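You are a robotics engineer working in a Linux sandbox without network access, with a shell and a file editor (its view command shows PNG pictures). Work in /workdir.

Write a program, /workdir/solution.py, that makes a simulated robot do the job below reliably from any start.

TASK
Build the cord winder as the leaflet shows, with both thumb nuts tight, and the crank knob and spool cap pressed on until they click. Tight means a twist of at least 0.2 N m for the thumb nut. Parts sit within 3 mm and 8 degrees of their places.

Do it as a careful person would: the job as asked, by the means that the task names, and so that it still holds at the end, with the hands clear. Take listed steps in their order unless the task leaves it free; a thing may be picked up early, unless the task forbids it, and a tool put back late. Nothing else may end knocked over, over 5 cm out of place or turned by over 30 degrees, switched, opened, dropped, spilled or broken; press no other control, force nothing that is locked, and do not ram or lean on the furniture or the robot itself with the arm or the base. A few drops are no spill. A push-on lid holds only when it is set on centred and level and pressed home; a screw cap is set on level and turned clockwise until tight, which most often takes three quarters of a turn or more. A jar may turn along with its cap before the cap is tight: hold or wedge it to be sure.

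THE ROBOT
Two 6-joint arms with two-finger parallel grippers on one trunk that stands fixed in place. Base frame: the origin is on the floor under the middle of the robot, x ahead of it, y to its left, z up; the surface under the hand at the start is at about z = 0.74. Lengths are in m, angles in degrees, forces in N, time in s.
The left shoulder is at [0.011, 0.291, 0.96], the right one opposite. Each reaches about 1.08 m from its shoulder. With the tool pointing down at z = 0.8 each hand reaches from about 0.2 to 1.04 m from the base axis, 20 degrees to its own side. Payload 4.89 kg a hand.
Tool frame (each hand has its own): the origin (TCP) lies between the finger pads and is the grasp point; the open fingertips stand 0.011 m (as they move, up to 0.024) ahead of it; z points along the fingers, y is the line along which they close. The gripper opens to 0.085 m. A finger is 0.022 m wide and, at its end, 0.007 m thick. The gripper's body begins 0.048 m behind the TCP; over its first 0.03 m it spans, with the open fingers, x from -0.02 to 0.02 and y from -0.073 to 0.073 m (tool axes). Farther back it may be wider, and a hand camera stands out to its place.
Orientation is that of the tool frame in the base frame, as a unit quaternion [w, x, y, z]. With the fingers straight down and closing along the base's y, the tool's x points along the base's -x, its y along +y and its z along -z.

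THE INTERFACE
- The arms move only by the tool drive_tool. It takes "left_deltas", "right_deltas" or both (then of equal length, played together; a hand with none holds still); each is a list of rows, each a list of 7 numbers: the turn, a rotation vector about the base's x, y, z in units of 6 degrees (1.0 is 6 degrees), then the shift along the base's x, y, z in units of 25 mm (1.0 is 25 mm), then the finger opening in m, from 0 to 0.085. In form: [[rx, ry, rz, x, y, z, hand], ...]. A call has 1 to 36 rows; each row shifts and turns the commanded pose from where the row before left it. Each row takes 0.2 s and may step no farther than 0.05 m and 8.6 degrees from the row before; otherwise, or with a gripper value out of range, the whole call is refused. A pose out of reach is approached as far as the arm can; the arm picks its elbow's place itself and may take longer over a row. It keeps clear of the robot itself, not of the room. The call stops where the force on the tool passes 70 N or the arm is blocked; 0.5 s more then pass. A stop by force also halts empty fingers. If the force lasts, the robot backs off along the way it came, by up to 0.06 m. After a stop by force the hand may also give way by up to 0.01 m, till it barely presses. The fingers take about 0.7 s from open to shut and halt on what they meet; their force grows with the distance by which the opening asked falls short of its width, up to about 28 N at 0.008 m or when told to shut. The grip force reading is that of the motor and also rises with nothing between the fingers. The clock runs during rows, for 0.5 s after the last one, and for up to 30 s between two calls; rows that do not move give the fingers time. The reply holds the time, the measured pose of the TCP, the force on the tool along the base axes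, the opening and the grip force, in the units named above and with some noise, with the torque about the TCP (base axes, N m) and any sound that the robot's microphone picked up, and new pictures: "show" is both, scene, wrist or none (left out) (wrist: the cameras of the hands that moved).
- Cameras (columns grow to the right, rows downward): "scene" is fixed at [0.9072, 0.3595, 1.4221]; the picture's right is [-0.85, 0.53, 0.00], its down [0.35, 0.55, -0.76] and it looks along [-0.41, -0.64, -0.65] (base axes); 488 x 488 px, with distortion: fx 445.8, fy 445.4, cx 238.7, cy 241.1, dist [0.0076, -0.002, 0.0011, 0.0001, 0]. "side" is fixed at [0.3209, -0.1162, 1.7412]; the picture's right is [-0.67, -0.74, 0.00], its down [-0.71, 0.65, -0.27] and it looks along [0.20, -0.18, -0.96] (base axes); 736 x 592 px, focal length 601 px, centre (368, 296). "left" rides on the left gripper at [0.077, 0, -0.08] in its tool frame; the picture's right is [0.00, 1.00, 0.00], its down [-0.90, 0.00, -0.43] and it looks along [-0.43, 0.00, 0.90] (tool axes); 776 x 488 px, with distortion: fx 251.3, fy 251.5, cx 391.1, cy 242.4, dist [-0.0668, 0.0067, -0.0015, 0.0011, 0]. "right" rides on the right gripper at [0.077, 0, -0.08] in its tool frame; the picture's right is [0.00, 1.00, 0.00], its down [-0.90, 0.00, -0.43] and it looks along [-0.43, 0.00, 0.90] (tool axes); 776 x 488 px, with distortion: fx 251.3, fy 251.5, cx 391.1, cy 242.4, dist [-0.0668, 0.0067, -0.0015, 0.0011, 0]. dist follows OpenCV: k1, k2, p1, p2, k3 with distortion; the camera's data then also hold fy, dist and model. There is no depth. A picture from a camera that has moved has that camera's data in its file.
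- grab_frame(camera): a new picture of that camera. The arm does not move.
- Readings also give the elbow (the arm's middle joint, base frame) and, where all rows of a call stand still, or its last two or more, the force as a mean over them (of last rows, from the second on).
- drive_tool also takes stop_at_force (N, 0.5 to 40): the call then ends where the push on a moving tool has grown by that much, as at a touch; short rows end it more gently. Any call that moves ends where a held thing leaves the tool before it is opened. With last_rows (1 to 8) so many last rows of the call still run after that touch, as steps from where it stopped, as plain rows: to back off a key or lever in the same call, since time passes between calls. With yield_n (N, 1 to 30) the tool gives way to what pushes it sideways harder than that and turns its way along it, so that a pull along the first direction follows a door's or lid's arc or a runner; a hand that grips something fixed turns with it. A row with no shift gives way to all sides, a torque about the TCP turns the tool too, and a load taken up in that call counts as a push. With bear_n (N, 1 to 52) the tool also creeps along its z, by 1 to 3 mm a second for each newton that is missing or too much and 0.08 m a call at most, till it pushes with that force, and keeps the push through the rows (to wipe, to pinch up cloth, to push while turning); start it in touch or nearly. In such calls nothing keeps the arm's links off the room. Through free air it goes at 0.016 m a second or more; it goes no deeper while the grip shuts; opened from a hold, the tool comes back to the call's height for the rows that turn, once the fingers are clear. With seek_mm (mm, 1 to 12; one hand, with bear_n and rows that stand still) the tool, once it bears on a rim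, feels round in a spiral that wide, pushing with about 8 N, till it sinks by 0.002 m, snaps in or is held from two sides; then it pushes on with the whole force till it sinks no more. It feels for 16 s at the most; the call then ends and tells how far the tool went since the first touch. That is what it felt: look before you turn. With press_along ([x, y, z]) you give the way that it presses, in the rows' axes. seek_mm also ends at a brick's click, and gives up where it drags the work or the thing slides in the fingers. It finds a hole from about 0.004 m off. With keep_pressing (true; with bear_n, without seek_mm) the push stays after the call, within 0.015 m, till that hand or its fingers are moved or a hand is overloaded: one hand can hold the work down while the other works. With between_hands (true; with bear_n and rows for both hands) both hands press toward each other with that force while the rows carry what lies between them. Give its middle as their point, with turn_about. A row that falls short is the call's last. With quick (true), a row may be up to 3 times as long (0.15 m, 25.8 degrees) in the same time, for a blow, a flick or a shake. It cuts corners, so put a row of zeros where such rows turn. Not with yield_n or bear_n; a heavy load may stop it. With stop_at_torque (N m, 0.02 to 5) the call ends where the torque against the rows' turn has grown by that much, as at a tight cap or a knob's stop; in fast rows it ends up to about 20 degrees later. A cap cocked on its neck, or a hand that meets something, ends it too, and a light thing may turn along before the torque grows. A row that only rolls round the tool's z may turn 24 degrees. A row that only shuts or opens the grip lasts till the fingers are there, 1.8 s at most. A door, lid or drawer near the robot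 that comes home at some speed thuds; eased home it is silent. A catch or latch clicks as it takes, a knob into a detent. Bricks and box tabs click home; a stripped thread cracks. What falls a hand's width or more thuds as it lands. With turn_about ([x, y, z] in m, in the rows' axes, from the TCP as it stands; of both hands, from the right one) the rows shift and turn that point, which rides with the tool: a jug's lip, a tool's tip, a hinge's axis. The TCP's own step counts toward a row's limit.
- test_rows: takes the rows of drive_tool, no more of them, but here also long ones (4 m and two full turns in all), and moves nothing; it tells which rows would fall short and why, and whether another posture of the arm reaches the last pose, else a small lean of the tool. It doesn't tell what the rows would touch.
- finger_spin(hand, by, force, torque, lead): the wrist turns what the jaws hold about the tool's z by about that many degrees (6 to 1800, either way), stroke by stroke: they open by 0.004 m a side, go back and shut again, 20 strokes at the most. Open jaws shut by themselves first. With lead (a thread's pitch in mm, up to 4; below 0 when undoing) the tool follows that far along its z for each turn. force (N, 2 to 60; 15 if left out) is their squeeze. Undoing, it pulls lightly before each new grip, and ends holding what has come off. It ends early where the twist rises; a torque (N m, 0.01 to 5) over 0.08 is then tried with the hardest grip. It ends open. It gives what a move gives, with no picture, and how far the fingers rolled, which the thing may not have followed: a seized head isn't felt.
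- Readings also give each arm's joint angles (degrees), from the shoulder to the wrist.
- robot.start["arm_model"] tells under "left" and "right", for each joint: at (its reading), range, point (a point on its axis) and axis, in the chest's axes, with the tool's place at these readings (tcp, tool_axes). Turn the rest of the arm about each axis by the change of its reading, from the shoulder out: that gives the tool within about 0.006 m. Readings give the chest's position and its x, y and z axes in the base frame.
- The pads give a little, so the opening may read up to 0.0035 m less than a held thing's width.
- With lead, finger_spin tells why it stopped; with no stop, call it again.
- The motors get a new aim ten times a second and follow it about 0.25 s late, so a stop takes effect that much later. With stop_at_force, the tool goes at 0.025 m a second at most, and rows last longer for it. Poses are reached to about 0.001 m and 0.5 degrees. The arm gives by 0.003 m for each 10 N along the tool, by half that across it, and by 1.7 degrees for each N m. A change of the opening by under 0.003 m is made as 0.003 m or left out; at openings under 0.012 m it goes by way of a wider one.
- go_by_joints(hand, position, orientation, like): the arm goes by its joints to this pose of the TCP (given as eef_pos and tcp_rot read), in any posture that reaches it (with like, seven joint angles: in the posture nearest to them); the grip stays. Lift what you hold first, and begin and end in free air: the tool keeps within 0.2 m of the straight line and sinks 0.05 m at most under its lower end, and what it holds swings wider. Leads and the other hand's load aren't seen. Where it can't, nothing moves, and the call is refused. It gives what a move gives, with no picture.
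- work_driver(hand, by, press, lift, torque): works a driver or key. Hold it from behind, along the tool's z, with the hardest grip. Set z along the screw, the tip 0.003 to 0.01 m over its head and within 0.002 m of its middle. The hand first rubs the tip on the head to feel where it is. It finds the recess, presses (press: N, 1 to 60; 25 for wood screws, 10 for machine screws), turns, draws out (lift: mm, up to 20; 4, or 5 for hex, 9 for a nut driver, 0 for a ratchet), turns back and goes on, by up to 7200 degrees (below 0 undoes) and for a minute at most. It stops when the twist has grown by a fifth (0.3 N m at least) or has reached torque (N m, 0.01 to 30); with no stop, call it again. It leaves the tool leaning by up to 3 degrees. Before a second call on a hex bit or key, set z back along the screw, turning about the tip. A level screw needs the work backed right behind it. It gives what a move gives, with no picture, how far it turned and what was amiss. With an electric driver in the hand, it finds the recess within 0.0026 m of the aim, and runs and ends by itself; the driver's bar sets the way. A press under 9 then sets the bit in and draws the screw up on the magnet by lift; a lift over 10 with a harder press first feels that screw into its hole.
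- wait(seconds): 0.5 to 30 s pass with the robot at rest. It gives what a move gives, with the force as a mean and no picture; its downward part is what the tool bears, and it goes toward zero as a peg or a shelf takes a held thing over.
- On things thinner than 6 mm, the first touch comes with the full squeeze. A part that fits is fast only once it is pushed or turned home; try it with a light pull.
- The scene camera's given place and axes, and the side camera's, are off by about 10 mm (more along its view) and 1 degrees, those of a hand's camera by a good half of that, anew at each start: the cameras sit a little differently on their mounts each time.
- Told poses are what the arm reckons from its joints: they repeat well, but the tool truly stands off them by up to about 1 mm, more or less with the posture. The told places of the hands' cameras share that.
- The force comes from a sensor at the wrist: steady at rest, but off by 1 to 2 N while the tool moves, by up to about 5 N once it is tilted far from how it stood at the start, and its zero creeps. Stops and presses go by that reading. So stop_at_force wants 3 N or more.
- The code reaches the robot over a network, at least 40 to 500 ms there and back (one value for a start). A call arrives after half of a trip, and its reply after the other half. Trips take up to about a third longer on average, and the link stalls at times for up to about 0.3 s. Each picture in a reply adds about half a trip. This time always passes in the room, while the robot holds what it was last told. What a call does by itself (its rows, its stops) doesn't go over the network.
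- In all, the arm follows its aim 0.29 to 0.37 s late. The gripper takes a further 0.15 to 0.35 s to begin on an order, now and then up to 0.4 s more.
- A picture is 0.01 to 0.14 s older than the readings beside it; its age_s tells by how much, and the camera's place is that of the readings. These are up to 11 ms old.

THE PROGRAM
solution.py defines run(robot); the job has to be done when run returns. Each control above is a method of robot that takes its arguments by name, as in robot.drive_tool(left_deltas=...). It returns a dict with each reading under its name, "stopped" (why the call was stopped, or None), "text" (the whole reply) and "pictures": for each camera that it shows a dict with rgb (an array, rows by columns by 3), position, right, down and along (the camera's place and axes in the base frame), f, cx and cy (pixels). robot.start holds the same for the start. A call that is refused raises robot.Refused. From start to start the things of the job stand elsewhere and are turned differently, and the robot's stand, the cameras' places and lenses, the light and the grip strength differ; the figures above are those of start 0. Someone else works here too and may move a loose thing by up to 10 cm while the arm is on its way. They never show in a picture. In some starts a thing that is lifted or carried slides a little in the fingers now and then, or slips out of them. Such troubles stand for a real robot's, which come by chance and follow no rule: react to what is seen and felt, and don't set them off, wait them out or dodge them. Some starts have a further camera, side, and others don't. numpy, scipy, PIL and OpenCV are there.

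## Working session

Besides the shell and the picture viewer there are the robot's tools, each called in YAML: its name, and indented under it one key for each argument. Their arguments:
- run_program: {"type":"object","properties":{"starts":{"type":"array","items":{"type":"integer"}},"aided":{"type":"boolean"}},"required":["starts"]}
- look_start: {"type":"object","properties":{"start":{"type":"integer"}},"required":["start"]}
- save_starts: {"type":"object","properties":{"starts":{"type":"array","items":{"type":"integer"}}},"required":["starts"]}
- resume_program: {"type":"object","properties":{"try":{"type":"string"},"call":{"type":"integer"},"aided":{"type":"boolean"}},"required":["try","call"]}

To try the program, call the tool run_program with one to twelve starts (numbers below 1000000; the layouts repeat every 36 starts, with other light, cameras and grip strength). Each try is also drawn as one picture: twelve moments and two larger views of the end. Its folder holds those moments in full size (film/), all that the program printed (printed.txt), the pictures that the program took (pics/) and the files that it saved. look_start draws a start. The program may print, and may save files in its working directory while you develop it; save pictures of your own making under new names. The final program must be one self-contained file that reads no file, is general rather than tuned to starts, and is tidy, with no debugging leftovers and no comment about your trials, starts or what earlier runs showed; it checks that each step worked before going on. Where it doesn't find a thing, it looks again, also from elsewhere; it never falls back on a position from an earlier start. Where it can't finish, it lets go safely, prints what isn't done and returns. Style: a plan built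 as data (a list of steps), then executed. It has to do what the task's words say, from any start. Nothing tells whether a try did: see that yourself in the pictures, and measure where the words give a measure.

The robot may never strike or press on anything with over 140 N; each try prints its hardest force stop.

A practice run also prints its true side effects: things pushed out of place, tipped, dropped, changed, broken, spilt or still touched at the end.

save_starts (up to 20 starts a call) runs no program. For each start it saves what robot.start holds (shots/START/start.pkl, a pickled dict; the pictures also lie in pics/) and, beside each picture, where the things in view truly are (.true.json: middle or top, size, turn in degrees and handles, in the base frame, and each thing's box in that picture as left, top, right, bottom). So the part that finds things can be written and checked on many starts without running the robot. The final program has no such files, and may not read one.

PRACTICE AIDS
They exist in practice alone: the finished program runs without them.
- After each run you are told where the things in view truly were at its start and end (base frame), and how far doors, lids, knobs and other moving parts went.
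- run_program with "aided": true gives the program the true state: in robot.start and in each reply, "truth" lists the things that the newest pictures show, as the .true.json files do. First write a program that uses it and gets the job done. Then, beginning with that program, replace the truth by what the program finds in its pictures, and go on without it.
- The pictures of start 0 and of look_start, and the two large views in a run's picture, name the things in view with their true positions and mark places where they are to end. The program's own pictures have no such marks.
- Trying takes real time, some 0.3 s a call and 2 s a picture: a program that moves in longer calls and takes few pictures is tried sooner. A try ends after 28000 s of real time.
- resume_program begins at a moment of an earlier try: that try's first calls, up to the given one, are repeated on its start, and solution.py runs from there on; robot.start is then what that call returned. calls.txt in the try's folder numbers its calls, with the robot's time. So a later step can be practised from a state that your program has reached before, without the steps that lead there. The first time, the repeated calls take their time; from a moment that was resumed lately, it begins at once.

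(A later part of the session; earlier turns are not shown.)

View /tmp/a.png

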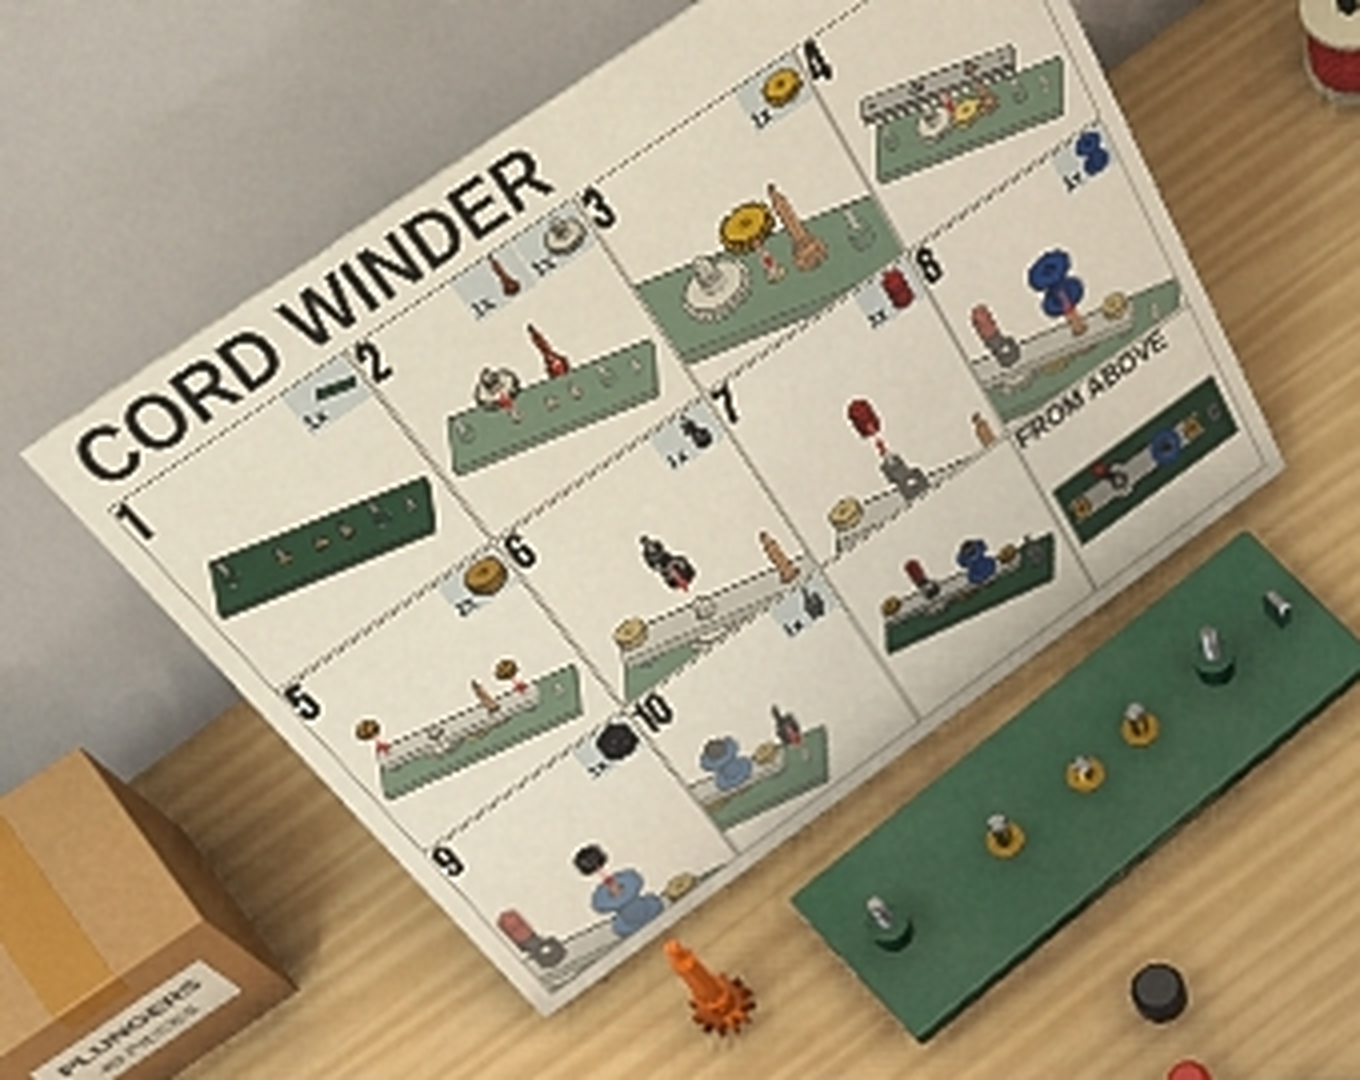

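View /tmp/b.png

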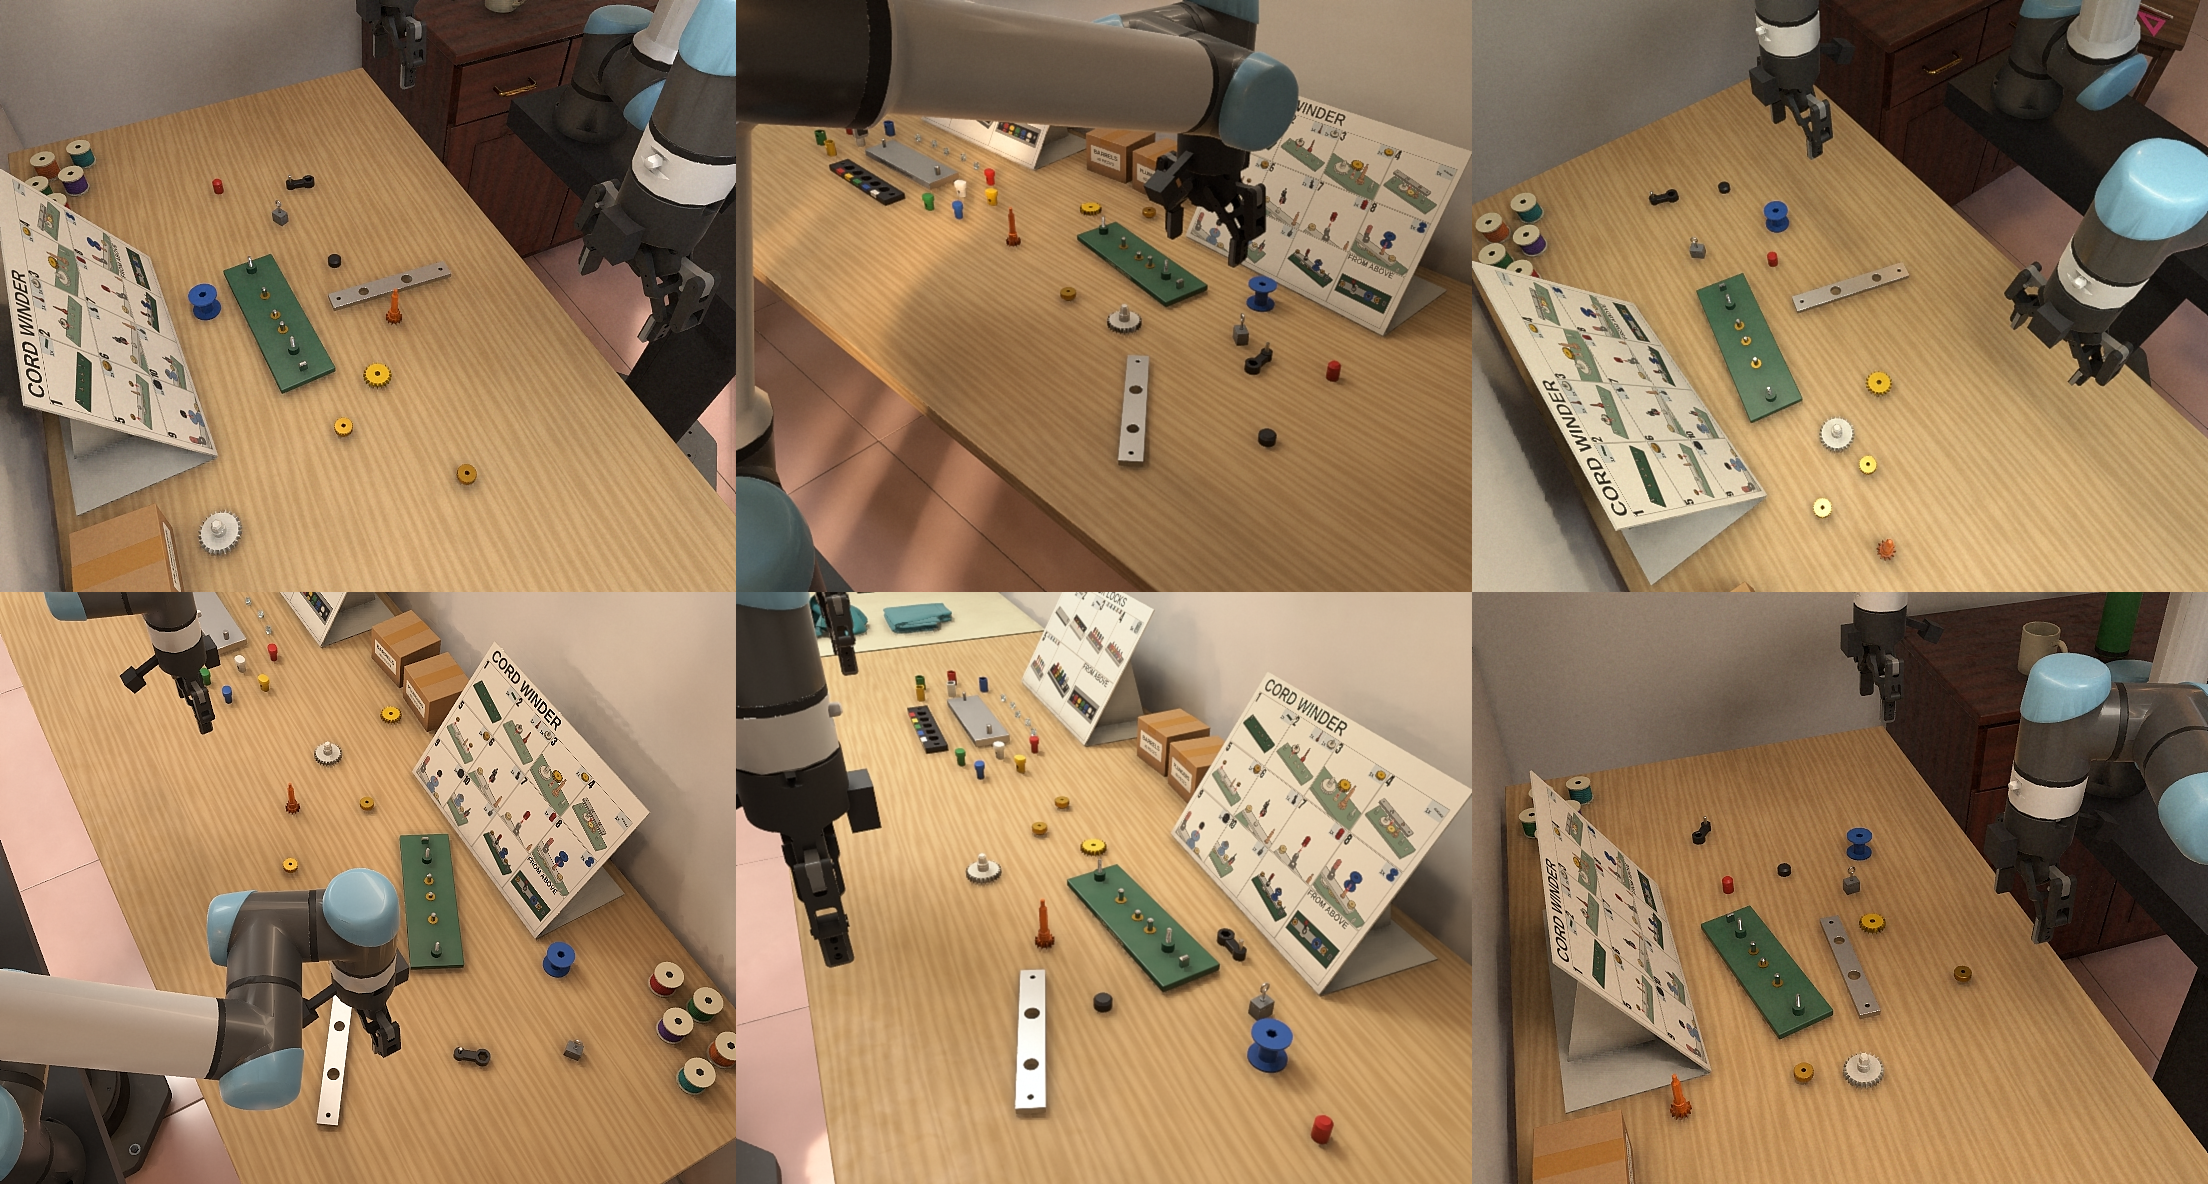

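```bash
cd /workdir; mkdir -p dev; cat > dev/explore1.py <<'E'
import numpy as np, cv2, pickle
from scipy.spatial.transform import Rotation as Rot
def R_of(q): return Rot.from_quat([q[1],q[2],q[3],q[0]]).as_matrix()
def down(yaw=0,pitch=0):
    return Rot.from_euler('z',yaw,degrees=True).as_matrix()@Rot.from_euler('y',-pitch,degrees=True).as_matrix()@np.diag([-1.,1,-1])
def run(robot):
    S={'r':robot.start}
    def move(h,p,R,w=0.085,**k):
        r=S['r']; p0=np.array(r[h+'_eef_pos']); R0=R_of(r[h+'_tcp_rot'])
        d=np.array(p)-p0; rv=Rot.from_matrix(R@R0.T).as_rotvec(degrees=True)
        n=int(max(1,np.ceil(np.linalg.norm(d)/0.04),np.ceil(np.linalg.norm(rv)/8)))
        rows=[list(rv/n/6)+list(d/n/0.025)+[w]]*n+[[0]*6+[w]]*2
        S['r']=r=robot.drive_tool(**{h+'_deltas':rows},**k)
        print(h,np.round(p,4),r[h+'_eef_pos'],r['stopped'],r['clock'])
        return r
    def snap(h,name):
        f=robot.grab_frame(camera=h)
        print(name,f.keys())
        pickle.dump(f,open(name+'.pkl','wb'))
    def campose(c,R): return np.array(c)-R@np.array([0.077,0,-0.08])
    print(robot.start.get('truth'))
    R=down(0,30)
    r=move('right',campose([0.76,-0.29,1.06],R),R); print(r['text']); print(r.keys()); snap('right','leaf0')
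    for i,(y,z,x) in enumerate([(-0.21,1.03,0.85),(-0.37,1.03,0.85),(-0.37,0.95,0.80),(-0.21,0.95,0.80)]):
        move('right',campose([x,y,z],R),R); snap('right',f'leaf{i+1}')
    R=down(0,0)
    move('right',[0.75,-0.3,0.9],R); snap('right','base0')
    for y in (-0.22,-0.3,-0.38):
        move('right',[0.77,y,0.83],R); snap('right',f'base{y}')
    move('right',[0.7,-0.35,0.88],R)
    for n,(x,y,z) in dict(crank=(0.689,-0.465,0.80),spool=(0.543,-0.602,0.81),guide=(0.541,-0.473,0.82),bridge=(0.53,-0.341,0.80),knob=(0.66,-0.25,0.80),nut=(0.583,-0.121,0.785)).items():
        move('right',[x,y,0.86],R);move('right',[x,y,z],R); snap('right',n); move('right',[x,y,0.86],R)
    move('right',[0.5,-0.45,0.95],R)
    for n,(x,y,z) in dict(large=(0.496,-0.023,0.805),idler=(0.676,-0.016,0.785),spindle=(0.81,-0.112,0.84)).items():
        move('left',[x,y,0.88],R);move('left',[x,y,z],R); snap('left',n); move('left',[x,y,0.88],R)
E
cp dev/explore1.py solution.py
```

```text
(no output)
```

run_program:
  starts: [0]
  aided: true

```text
start 0: the program ran to its end; ended at 81 s after 56 calls; force stops 0; side effects: none; picture: runs/003_start0/film.png
truly, at the start (base frame, m): winder base middle [0.784, -0.299, 0.764], turned -89.0 degrees; large gear middle [0.496, -0.023, 0.758], turned -17.0 degrees; idler gear middle [0.676, -0.016, 0.745], turned -44.0 degrees; spindle gear middle [0.81, -0.112, 0.778], turned 169.0 degrees; gear bridge middle [0.53, -0.341, 0.745], turned 47.0 degrees; crank middle [0.689, -0.465, 0.755], turned 19.0 degrees; empty spool middle [0.543, -0.602, 0.76], turned -107.0 degrees; cord guide middle [0.541, -0.473, 0.766], turned -20.0 degrees; thumb nut middle [0.583, -0.121, 0.747], turned 88.0 degrees; thumb nut middle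 [0.642, 0.078, 0.747], turned -177.0 degrees; crank knob middle [0.64, -0.239, 0.754], turned 179.0 degrees; spool cap middle [0.685, -0.258, 0.747], turned 8.0 degrees; blue lock plunger middle [0.625, 0.295, 0.756], turned -108.0 degrees; yellow lock plunger middle [0.705, 0.29, 0.756], turned -75.0 degrees; green lock plunger middle [0.605, 0.365, 0.756], turned -84.0 degrees; white lock plunger middle [0.685, 0.365, 0.756], turned -80.0 degrees
truly, at the end (base frame, m): winder base middle [0.784, -0.299, 0.764], turned -89.0 degrees; large gear middle [0.496, -0.023, 0.758], turned -17.0 degrees; idler gear middle [0.676, -0.016, 0.745], turned -44.0 degrees; spindle gear middle [0.81, -0.112, 0.778], turned 169.0 degrees; gear bridge middle [0.53, -0.341, 0.745], turned 47.0 degrees; crank middle [0.689, -0.465, 0.755], turned 19.0 degrees; empty spool middle [0.543, -0.602, 0.76], turned -107.0 degrees; cord guide middle [0.541, -0.473, 0.766], turned -20.0 degrees; thumb nut middle [0.583, -0.121, 0.747], turned 88.0 degrees; thumb nut middle [0.642, 0.078, 0.747], turned -177.0 degrees; crank knob middle [0.64, -0.239, 0.754], turned 179.0 degrees; spool cap middle [0.685, -0.258, 0.747], turned 8.0 degrees; leaflet middle [0.948, -0.263, 0.873], turned -91.0 degrees; plunger carton middle [0.995, 0.075, 0.782], turned -93.0 degrees; barrel carton middle [1.0, 0.215, 0.782], turned -86.0 degrees; yellow lock plunger middle [0.705, 0.29, 0.756], turned -75.0 degrees
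['stopped', 'text', 'taken', 'truth', 'pictures'])
right [ 0.7  -0.35  0.88] [0.6992, -0.3499, 0.8797] None 24.9
right [ 0.689 -0.465  0.86 ] [0.6895, -0.4656, 0.86] None 26.8
right [ 0.689 -0.465  0.8  ] [0.6888, -0.4649, 0.7999] None 28.5
crank dict_keys(['stopped', 'text', 'taken', 'truth', 'pictures'])
right [ 0.689 -0.465  0.86 ] [0.6886, -0.4647, 0.8597] None 30.5
right [ 0.543 -0.602  0.86 ] [0.5429, -0.6017, 0.8601] None 33.0
right [ 0.543 -0.602  0.81 ] [0.543, -0.6023, 0.8096] None 34.7
spool dict_keys(['stopped', 'text', 'taken', 'truth', 'pictures'])
right [ 0.543 -0.602  0.86 ] [0.5431, -0.6024, 0.8601] None 36.7
right [ 0.541 -0.473  0.86 ] [0.5413, -0.4727, 0.8606] None 38.8
right [ 0.541 -0.473  0.82 ] [0.5409, -0.4729, 0.8197] None 40.5
guide dict_keys(['stopped', 'text', 'taken', 'truth', 'pictures'])
right [ 0.541 -0.473  0.86 ] [0.5407, -0.4729, 0.8603] None 42.5
right [ 0.53  -0.341  0.86 ] [0.53, -0.3409, 0.8596] None 44.7
right [ 0.53  -0.341  0.8  ] [0.5302, -0.3409, 0.8004] None 46.4
bridge dict_keys(['stopped', 'text', 'taken', 'truth', 'pictures'])
right [ 0.53  -0.341  0.86 ] [0.5299, -0.3413, 0.8594] None 48.4
right [ 0.66 -0.25  0.86] [0.6598, -0.2498, 0.86] None 50.5
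right [ 0.66 -0.25  0.8 ] [0.6605, -0.2502, 0.8001] None 52.2
knob dict_keys(['stopped', 'text', 'taken', 'truth', 'pictures'])
right [ 0.66 -0.25  0.86] [0.6599, -0.25, 0.8598] None 54.2
right [ 0.583 -0.121  0.86 ] [0.583, -0.1214, 0.86] None 56.3
right [ 0.583 -0.121  0.785] [0.5827, -0.1208, 0.7849] None 58.0
nut dict_keys(['stopped', 'text', 'taken', 'truth', 'pictures'])
right [ 0.583 -0.121  0.86 ] [0.583, -0.1209, 0.8603] None 60.0
right [ 0.5  -0.45  0.95] [0.5002, -0.45, 0.9499] None 63.0
left [ 0.496 -0.023  0.88 ] [0.4957, -0.0226, 0.8799] None 65.6
left [ 0.496 -0.023  0.805] [0.4962, -0.0228, 0.8049] None 67.3
large dict_keys(['stopped', 'text', 'taken', 'truth', 'pictures'])
left [ 0.496 -0.023  0.88 ] [0.4961, -0.0232, 0.8805] None 69.3
left [ 0.676 -0.016  0.88 ] [0.6762, -0.0161, 0.8798] None 71.6
left [ 0.676 -0.016  0.785] [0.6755, -0.0162, 0.7853] None 73.5
idler dict_keys(['stopped', 'text', 'taken', 'truth', 'pictures'])
left [ 0.676 -0.016  0.88 ] [0.6763, -0.0162, 0.8796] None 75.7
left [ 0.81  -0.112  0.88 ] [0.8033, -0.1078, 0.8799] None 77.6
left [ 0.81  -0.112  0.84 ] [0.8093, -0.1109, 0.8402] None 79.5
spindle dict_keys(['stopped', 'text', 'taken', 'truth', 'pictures'])
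left [ 0.81  -0.112  0.88 ] [0.8085, -0.1103, 0.8495] None 80.9
```

```bash
cd /workdir; ls runs/003_start0 runs/003_start0/*/; head -c 5000 runs/003_start0/printed.txt | tail -c 3000; head -20 runs/003_start0/calls.txt; python3 -c "
import pickle,cv2,glob,os
for f in glob.glob('runs/003_start0/**/*.pkl',recursive=True):
    d=pickle.load(open(f,'rb'))
    for c,p in d['pictures'].items():
        cv2.imwrite('/tmp/'+os.path.basename(f)[:-4]+'.png',cv2.resize(p['rgb'][:,:,::-1],None,fx=2,fy=2,interpolation=cv2.INTER_CUBIC))
print(d['text'],d['taken'])
"
```

```text
runs/003_start0:
base-0.22.pkl
base-0.3.pkl
base-0.38.pkl
base0.pkl
bridge.pkl
calls.txt
crank.pkl
film
film.png
guide.pkl
idler.pkl
knob.pkl
large.pkl
leaf0.pkl
leaf1.pkl
leaf2.pkl
leaf3.pkl
leaf4.pkl
nut.pkl
pics
printed.txt
solution.py
spindle.pkl
spool.pkl

runs/003_start0/film/:
00_0s.png
01_6s.png
02_19s.png
03_25s.png
04_31s.png
05_37s.png
06_48s.png
07_54s.png
08_60s.png
09_66s.png
10_78s.png
11_81s.png

runs/003_start0/pics/:
000_left.json
000_left.png
000_right.json
000_right.png
000_scene.json
000_scene.png
000_side.json
000_side.png
002_right.json
002_right.png
005_right.json
005_right.png
007_right.json
007_right.png
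009_right.json
009_right.png
012_right.json
012_right.png
014_right.json
014_right.png
016_right.json
016_right.png
019_right.json
019_right.png
021_right.json
021_right.png
026_right.json
026_right.png
031_right.json
031_right.png
036_right.json
036_right.png
041_right.json
041_right.png
046_right.json
046_right.png
051_right.json
051_right.png
058_left.json
058_left.png
063_left.json
063_left.png
068_left.json
068_left.png
': 'green lock plunger', 'centre': [0.605, 0.365, 0.756], 'size': [0.026, 0.02, 0.031], 'yaw': -84.0, 'tilt': 0, 'foot_top_z': [0.74, 0.771]}, {'name': 'white lock plunger', 'centre': [0.685, 0.365, 0.756], 'size': [0.026, 0.02, 0.031], 'yaw': -80.0, 'tilt': 0, 'foot_top_z': [0.74, 0.771]}]
right [ 0.8667 -0.29    1.0292] [0.8665, -0.2897, 1.0294] None 3.5
clock: 3.5
left_eef_pos: [0.6439, 0.057, 1.0131]
left_tcp_rot: [0.001, 0.002, 1.0, 0.0]
left_force: [-0.1, -0.2, 0.1]
left_mean force: [-0.09, -0.22, 0.09]
left_wrist_torque: [0.03, -0.01, -0.01]
left_width: 0.0852
left_grip_force: 0.1
left_joint angles: [20.6, 26.8, 0.0, 75.7, 102.5, 90.0, 20.4]
left_elbow: [0.237, 0.3461, 1.3391]
right_eef_pos: [0.8665, -0.2897, 1.0294]
right_tcp_rot: [0.261, 0.0, 0.965, -0.001]
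right_force: [0.7, -0.5, -0.5]
right_mean force: [1.39, -0.22, -0.1]
right_wrist_torque: [0.03, 0.03, -0.05]
right_width: 0.0852
right_grip_force: 0.1
right_joint angles: [-0.3, 32.4, 0.0, 77.0, 139.6, 89.9, -0.2]
right_elbow: [0.2881, -0.4141, 1.319]
right joints allow a turn about the tool's z of: [170.0, -170.0]
chest position: [0.0, 0.0001, 0.9602]
chest axes: [[1.0, 0.0001, 0.0], [-0.0001, 1.0, 0.0], [0.0, 0.0, 1.0]]
dict_keys(['stopped', 'text', 'clock', 'left_eef_pos', 'left_tcp_rot', 'left_force', 'left_mean force', 'left_wrist_torque', 'left_width', 'left_grip_force', 'left_joint angles', 'left_elbow', 'right_eef_pos', 'right_tcp_rot', 'right_force', 'right_mean force', 'right_wrist_torque', 'right_width', 'right_grip_force', 'right_joint angles', 'right_elbow', "right joints allow a turn about the tool's z of", 'chest position', 'chest axes', 'truth', 'pictures'])
leaf0 dict_keys(['stopped', 'text', 'taken', 'truth', 'pictures'])
right [ 0.9567 -0.21    0.9992] [0.9561, -0.2106, 0.9996] None 6.3
leaf1 dict_keys(['stopped', 'text', 'taken', 'truth', 'pictures'])
right [ 0.9567 -0.37    0.9992] [0.957, -0.37, 0.9996] None 8.7
leaf2 dict_keys(['stopped', 'text', 'taken', 'truth', 'pictures'])
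right [ 0.9067 -0.37    0.9192] [0.9063, -0.37, 0.9194] None 11.1
leaf3 dict_keys(['stopped', 'text', 'taken', 'truth', 'pictures'])
right [ 0.9067 -0.21    0.9192] [0.9072, -0.21, 0.9188] None 13.7
leaf4 dict_keys(['stopped', 'text', 'taken', 'truth', 'pictures'])
right [ 0.75 -0.3   0.9 ] [0.7499, -0.3, 0.9004] None 16.4
base0 dict_keys(['stopped', 'text', 'taken', 'truth', 'pictures'])
right [ 0.77 -0.22  0.83] [0.7698, -0.2197, 0.8298] None 18.5
base-0.22 dict_keys(['stopped', 'text', 'taken', 'truth', 'pictures'])
right [ 0.77 -0.3   0.83] [0.7704, -0.3003, 0.8302] None 20.7
base-0.3 dict_keys(['stopped', 'text', 'taken', 'truth', 'pictures'])
right [ 0.77 -0.38  0.83] [0.7705, -0.3797, 0.8298] None 22.7
base-0.38 dict_keys(['stopped', 'text', 'taken', 'truth', 'pictures'])
right [ 0.7  -0.35  0.88] [0.6992, -0.3499, 0.8797] None 24.9
right [ 0.689 -0.465  0.86 ] [0.6895, -0.4656, 0.86] None 26.8
right [ 0.689 -0.465  0.8  ] [0.6888, -0.4649, 0.7999] None 28.5
crank dict_keys(['stoppe1 3.5 s drive_tool
2 3.7 s grab_frame
3 6.3 s drive_tool
4 6.5 s grab_frame
5 8.7 s drive_tool
6 9.0 s grab_frame
7 11.1 s drive_tool
8 11.3 s grab_frame
9 13.7 s drive_tool
10 14.0 s grab_frame
11 16.4 s drive_tool
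12 16.5 s grab_frame
13 18.5 s drive_tool
14 18.7 s grab_frame
15 20.7 s drive_tool
16 20.9 s grab_frame
17 22.7 s drive_tool
18 22.9 s grab_frame
19 24.9 s drive_tool
20 26.8 s drive_tool
taken 
```

View /workdir/runs/003_start0/film.png

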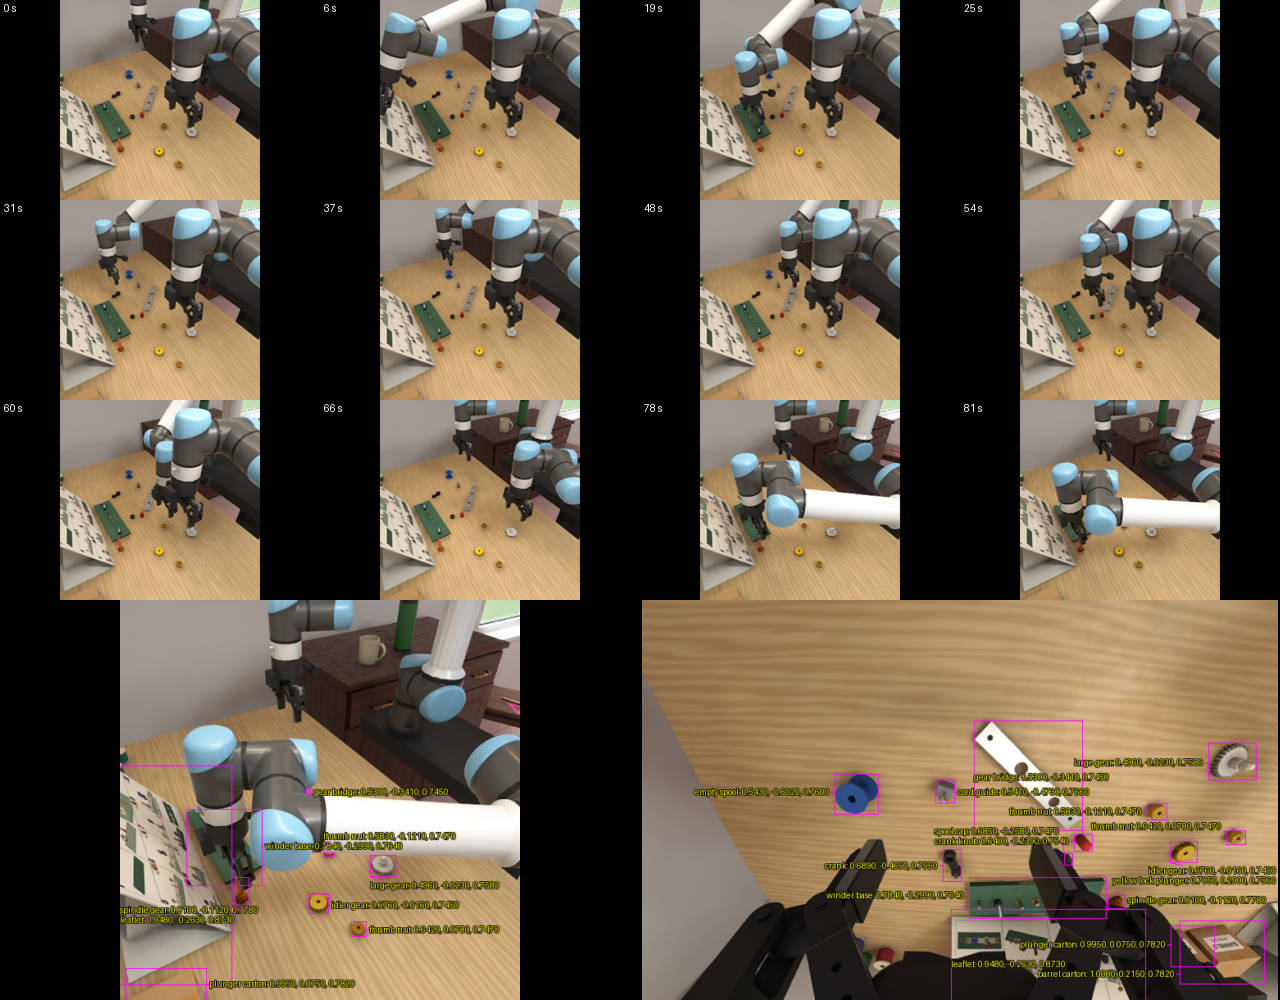

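```bash
cd /tmp; python3 -c "
import cv2,numpy as np
ims=[cv2.imread(f'/tmp/leaf{i}.png')[::-1,::-1] for i in range(5)]
cv2.imwrite('/tmp/a.png',ims[0])
cv2.imwrite('/tmp/b.png',np.vstack([np.hstack([ims[1][100:,200:1352],ims[2][100:,200:1352]]),np.hstack([ims[4][100:,200:1352],ims[3][100:,200:1352]])]))
"
```

```text
(no output)
```

View /tmp/b.png

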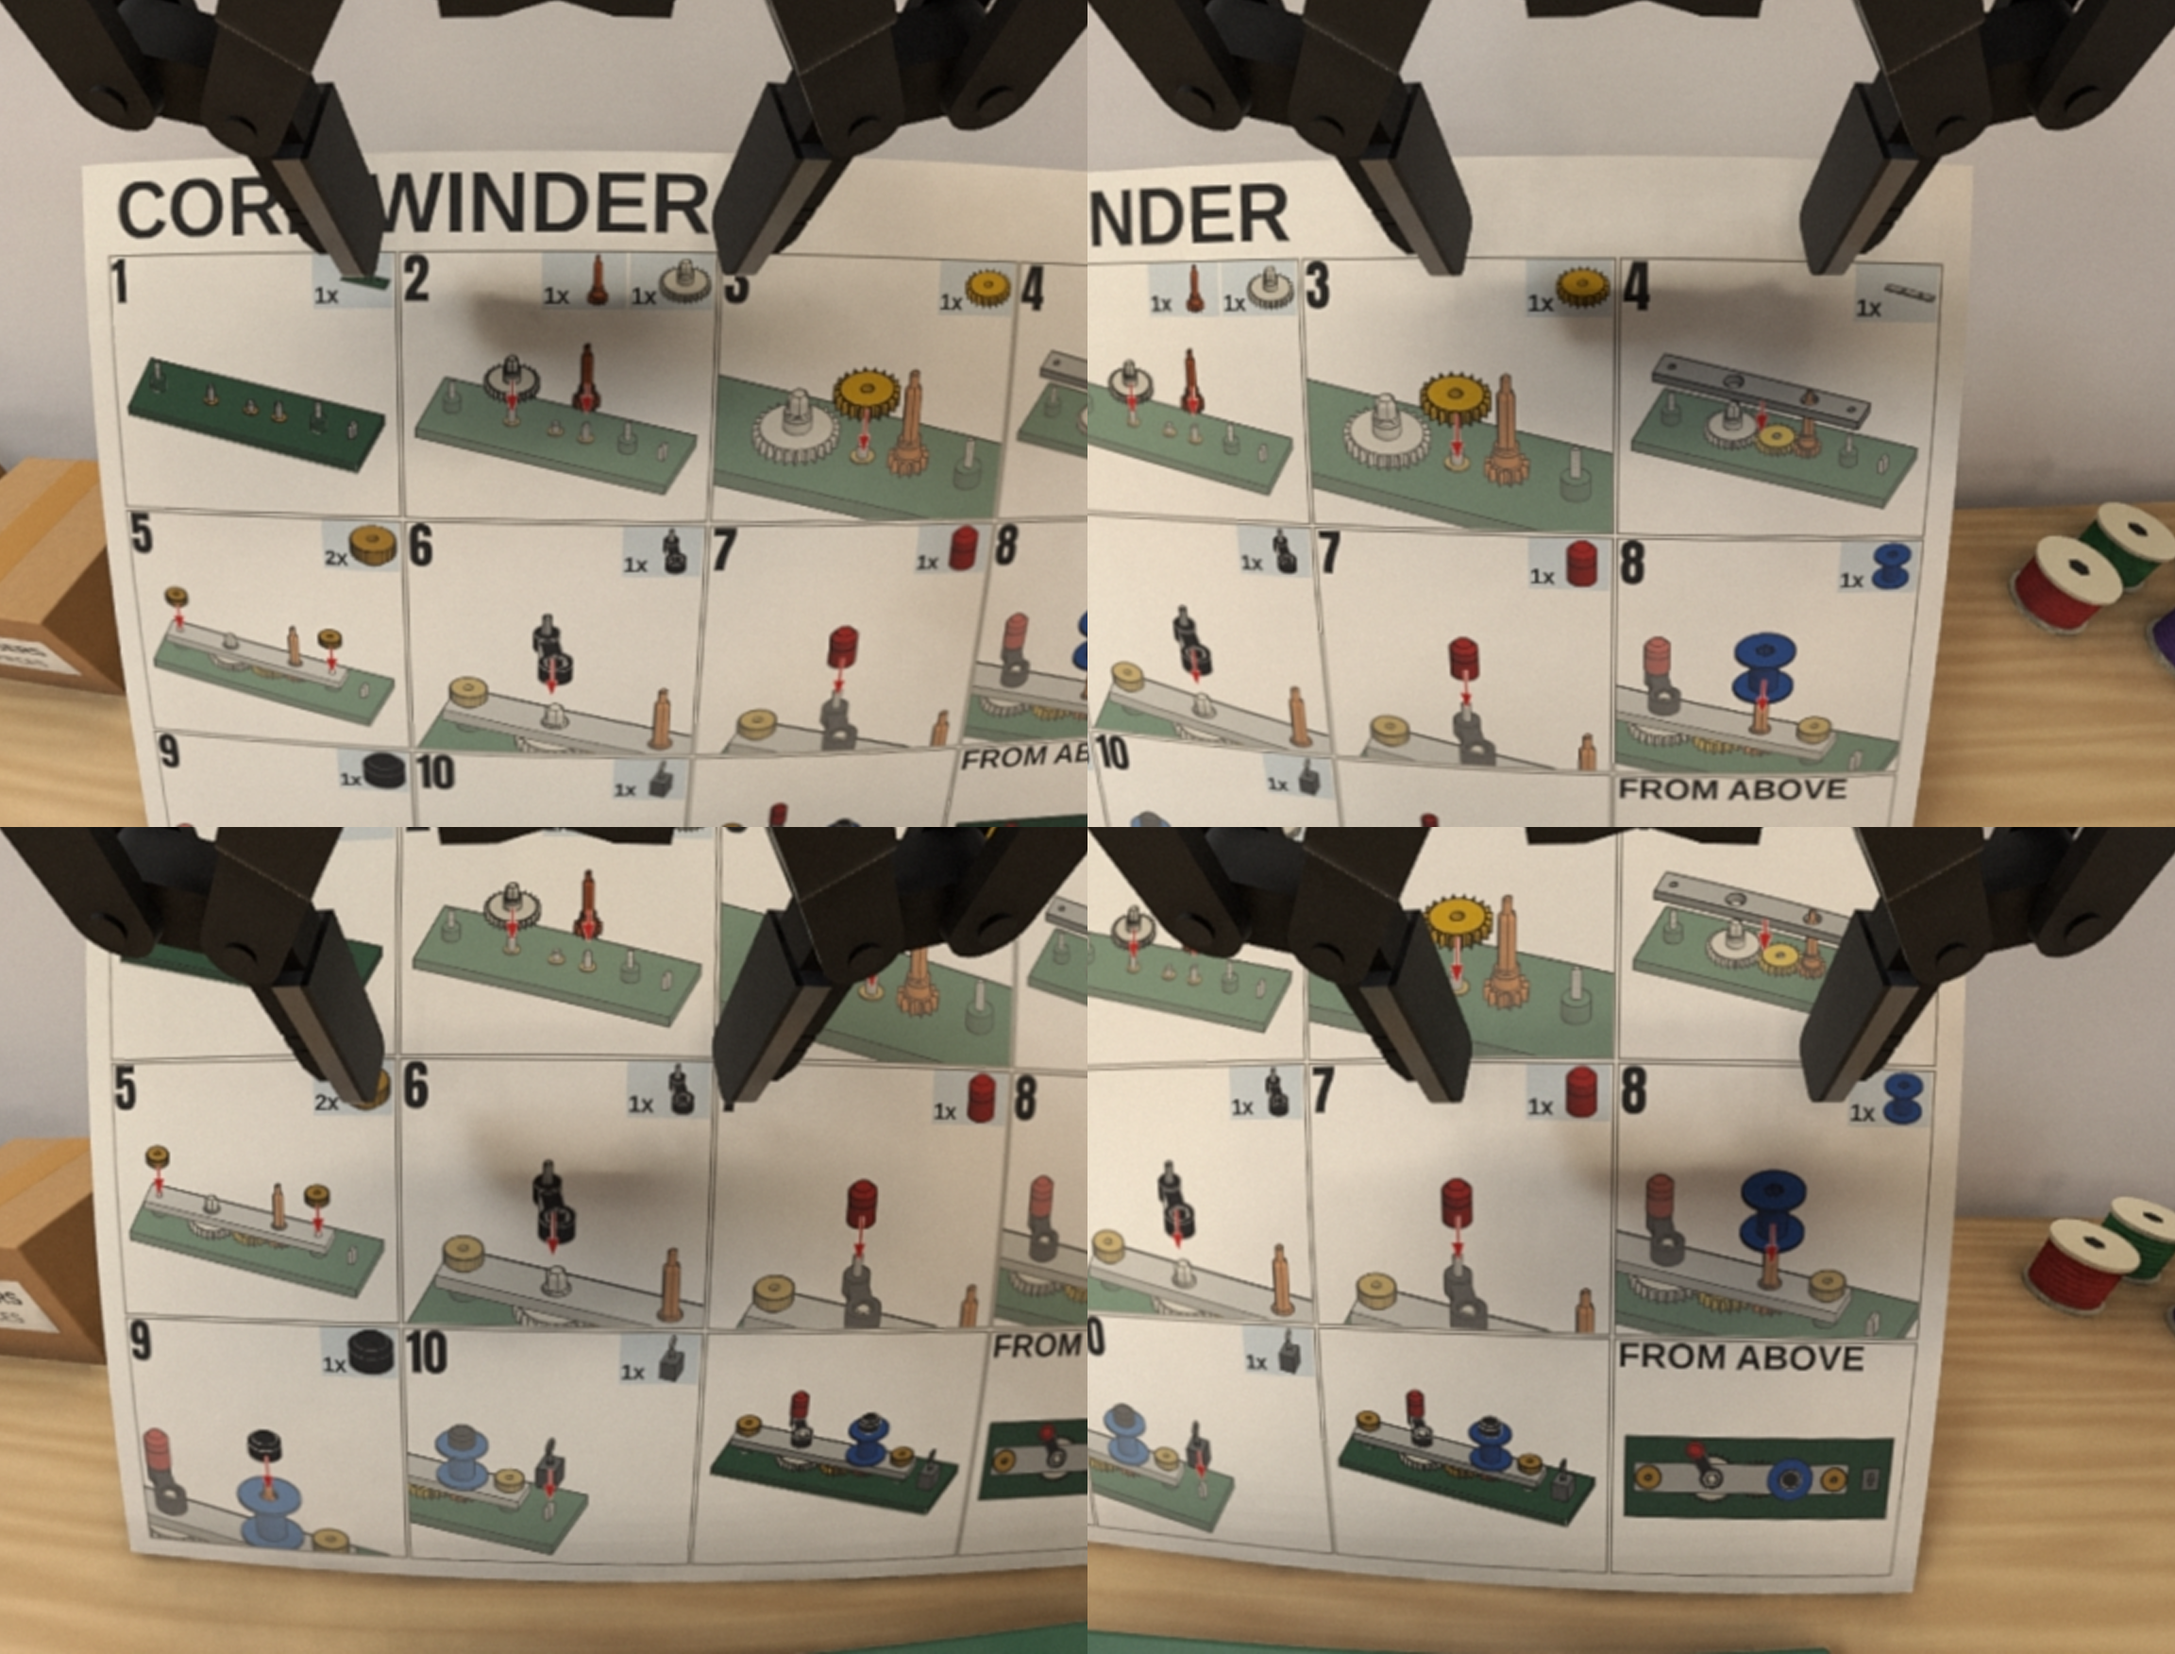

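```bash
cd /tmp; python3 -c "
import cv2,numpy as np
ims=[cv2.imread(f'/tmp/{n}.png')[::-1,::-1] for n in ['base0','base-0.22','base-0.3','base-0.38']]
cv2.imwrite('/tmp/a.png',np.vstack([np.hstack([ims[0][150:800,250:1302],ims[1][150:800,250:1302]]),np.hstack([ims[2][150:800,250:1302],ims[3][150:800,250:1302]])]))
ims=[cv2.resize(cv2.imread(f'/tmp/{n}.png')[::-1,::-1][220:620,570:970],None,fx=1.4,fy=1.4,interpolation=cv2.INTER_CUBIC) for n in ['crank','spool','guide','bridge','knob','nut','large','idler','spindle']]
cv2.imwrite('/tmp/b.png',np.vstack([np.hstack(ims[i:i+3]) for i in (0,3,6)]))
"
```

```text
(no output)
```

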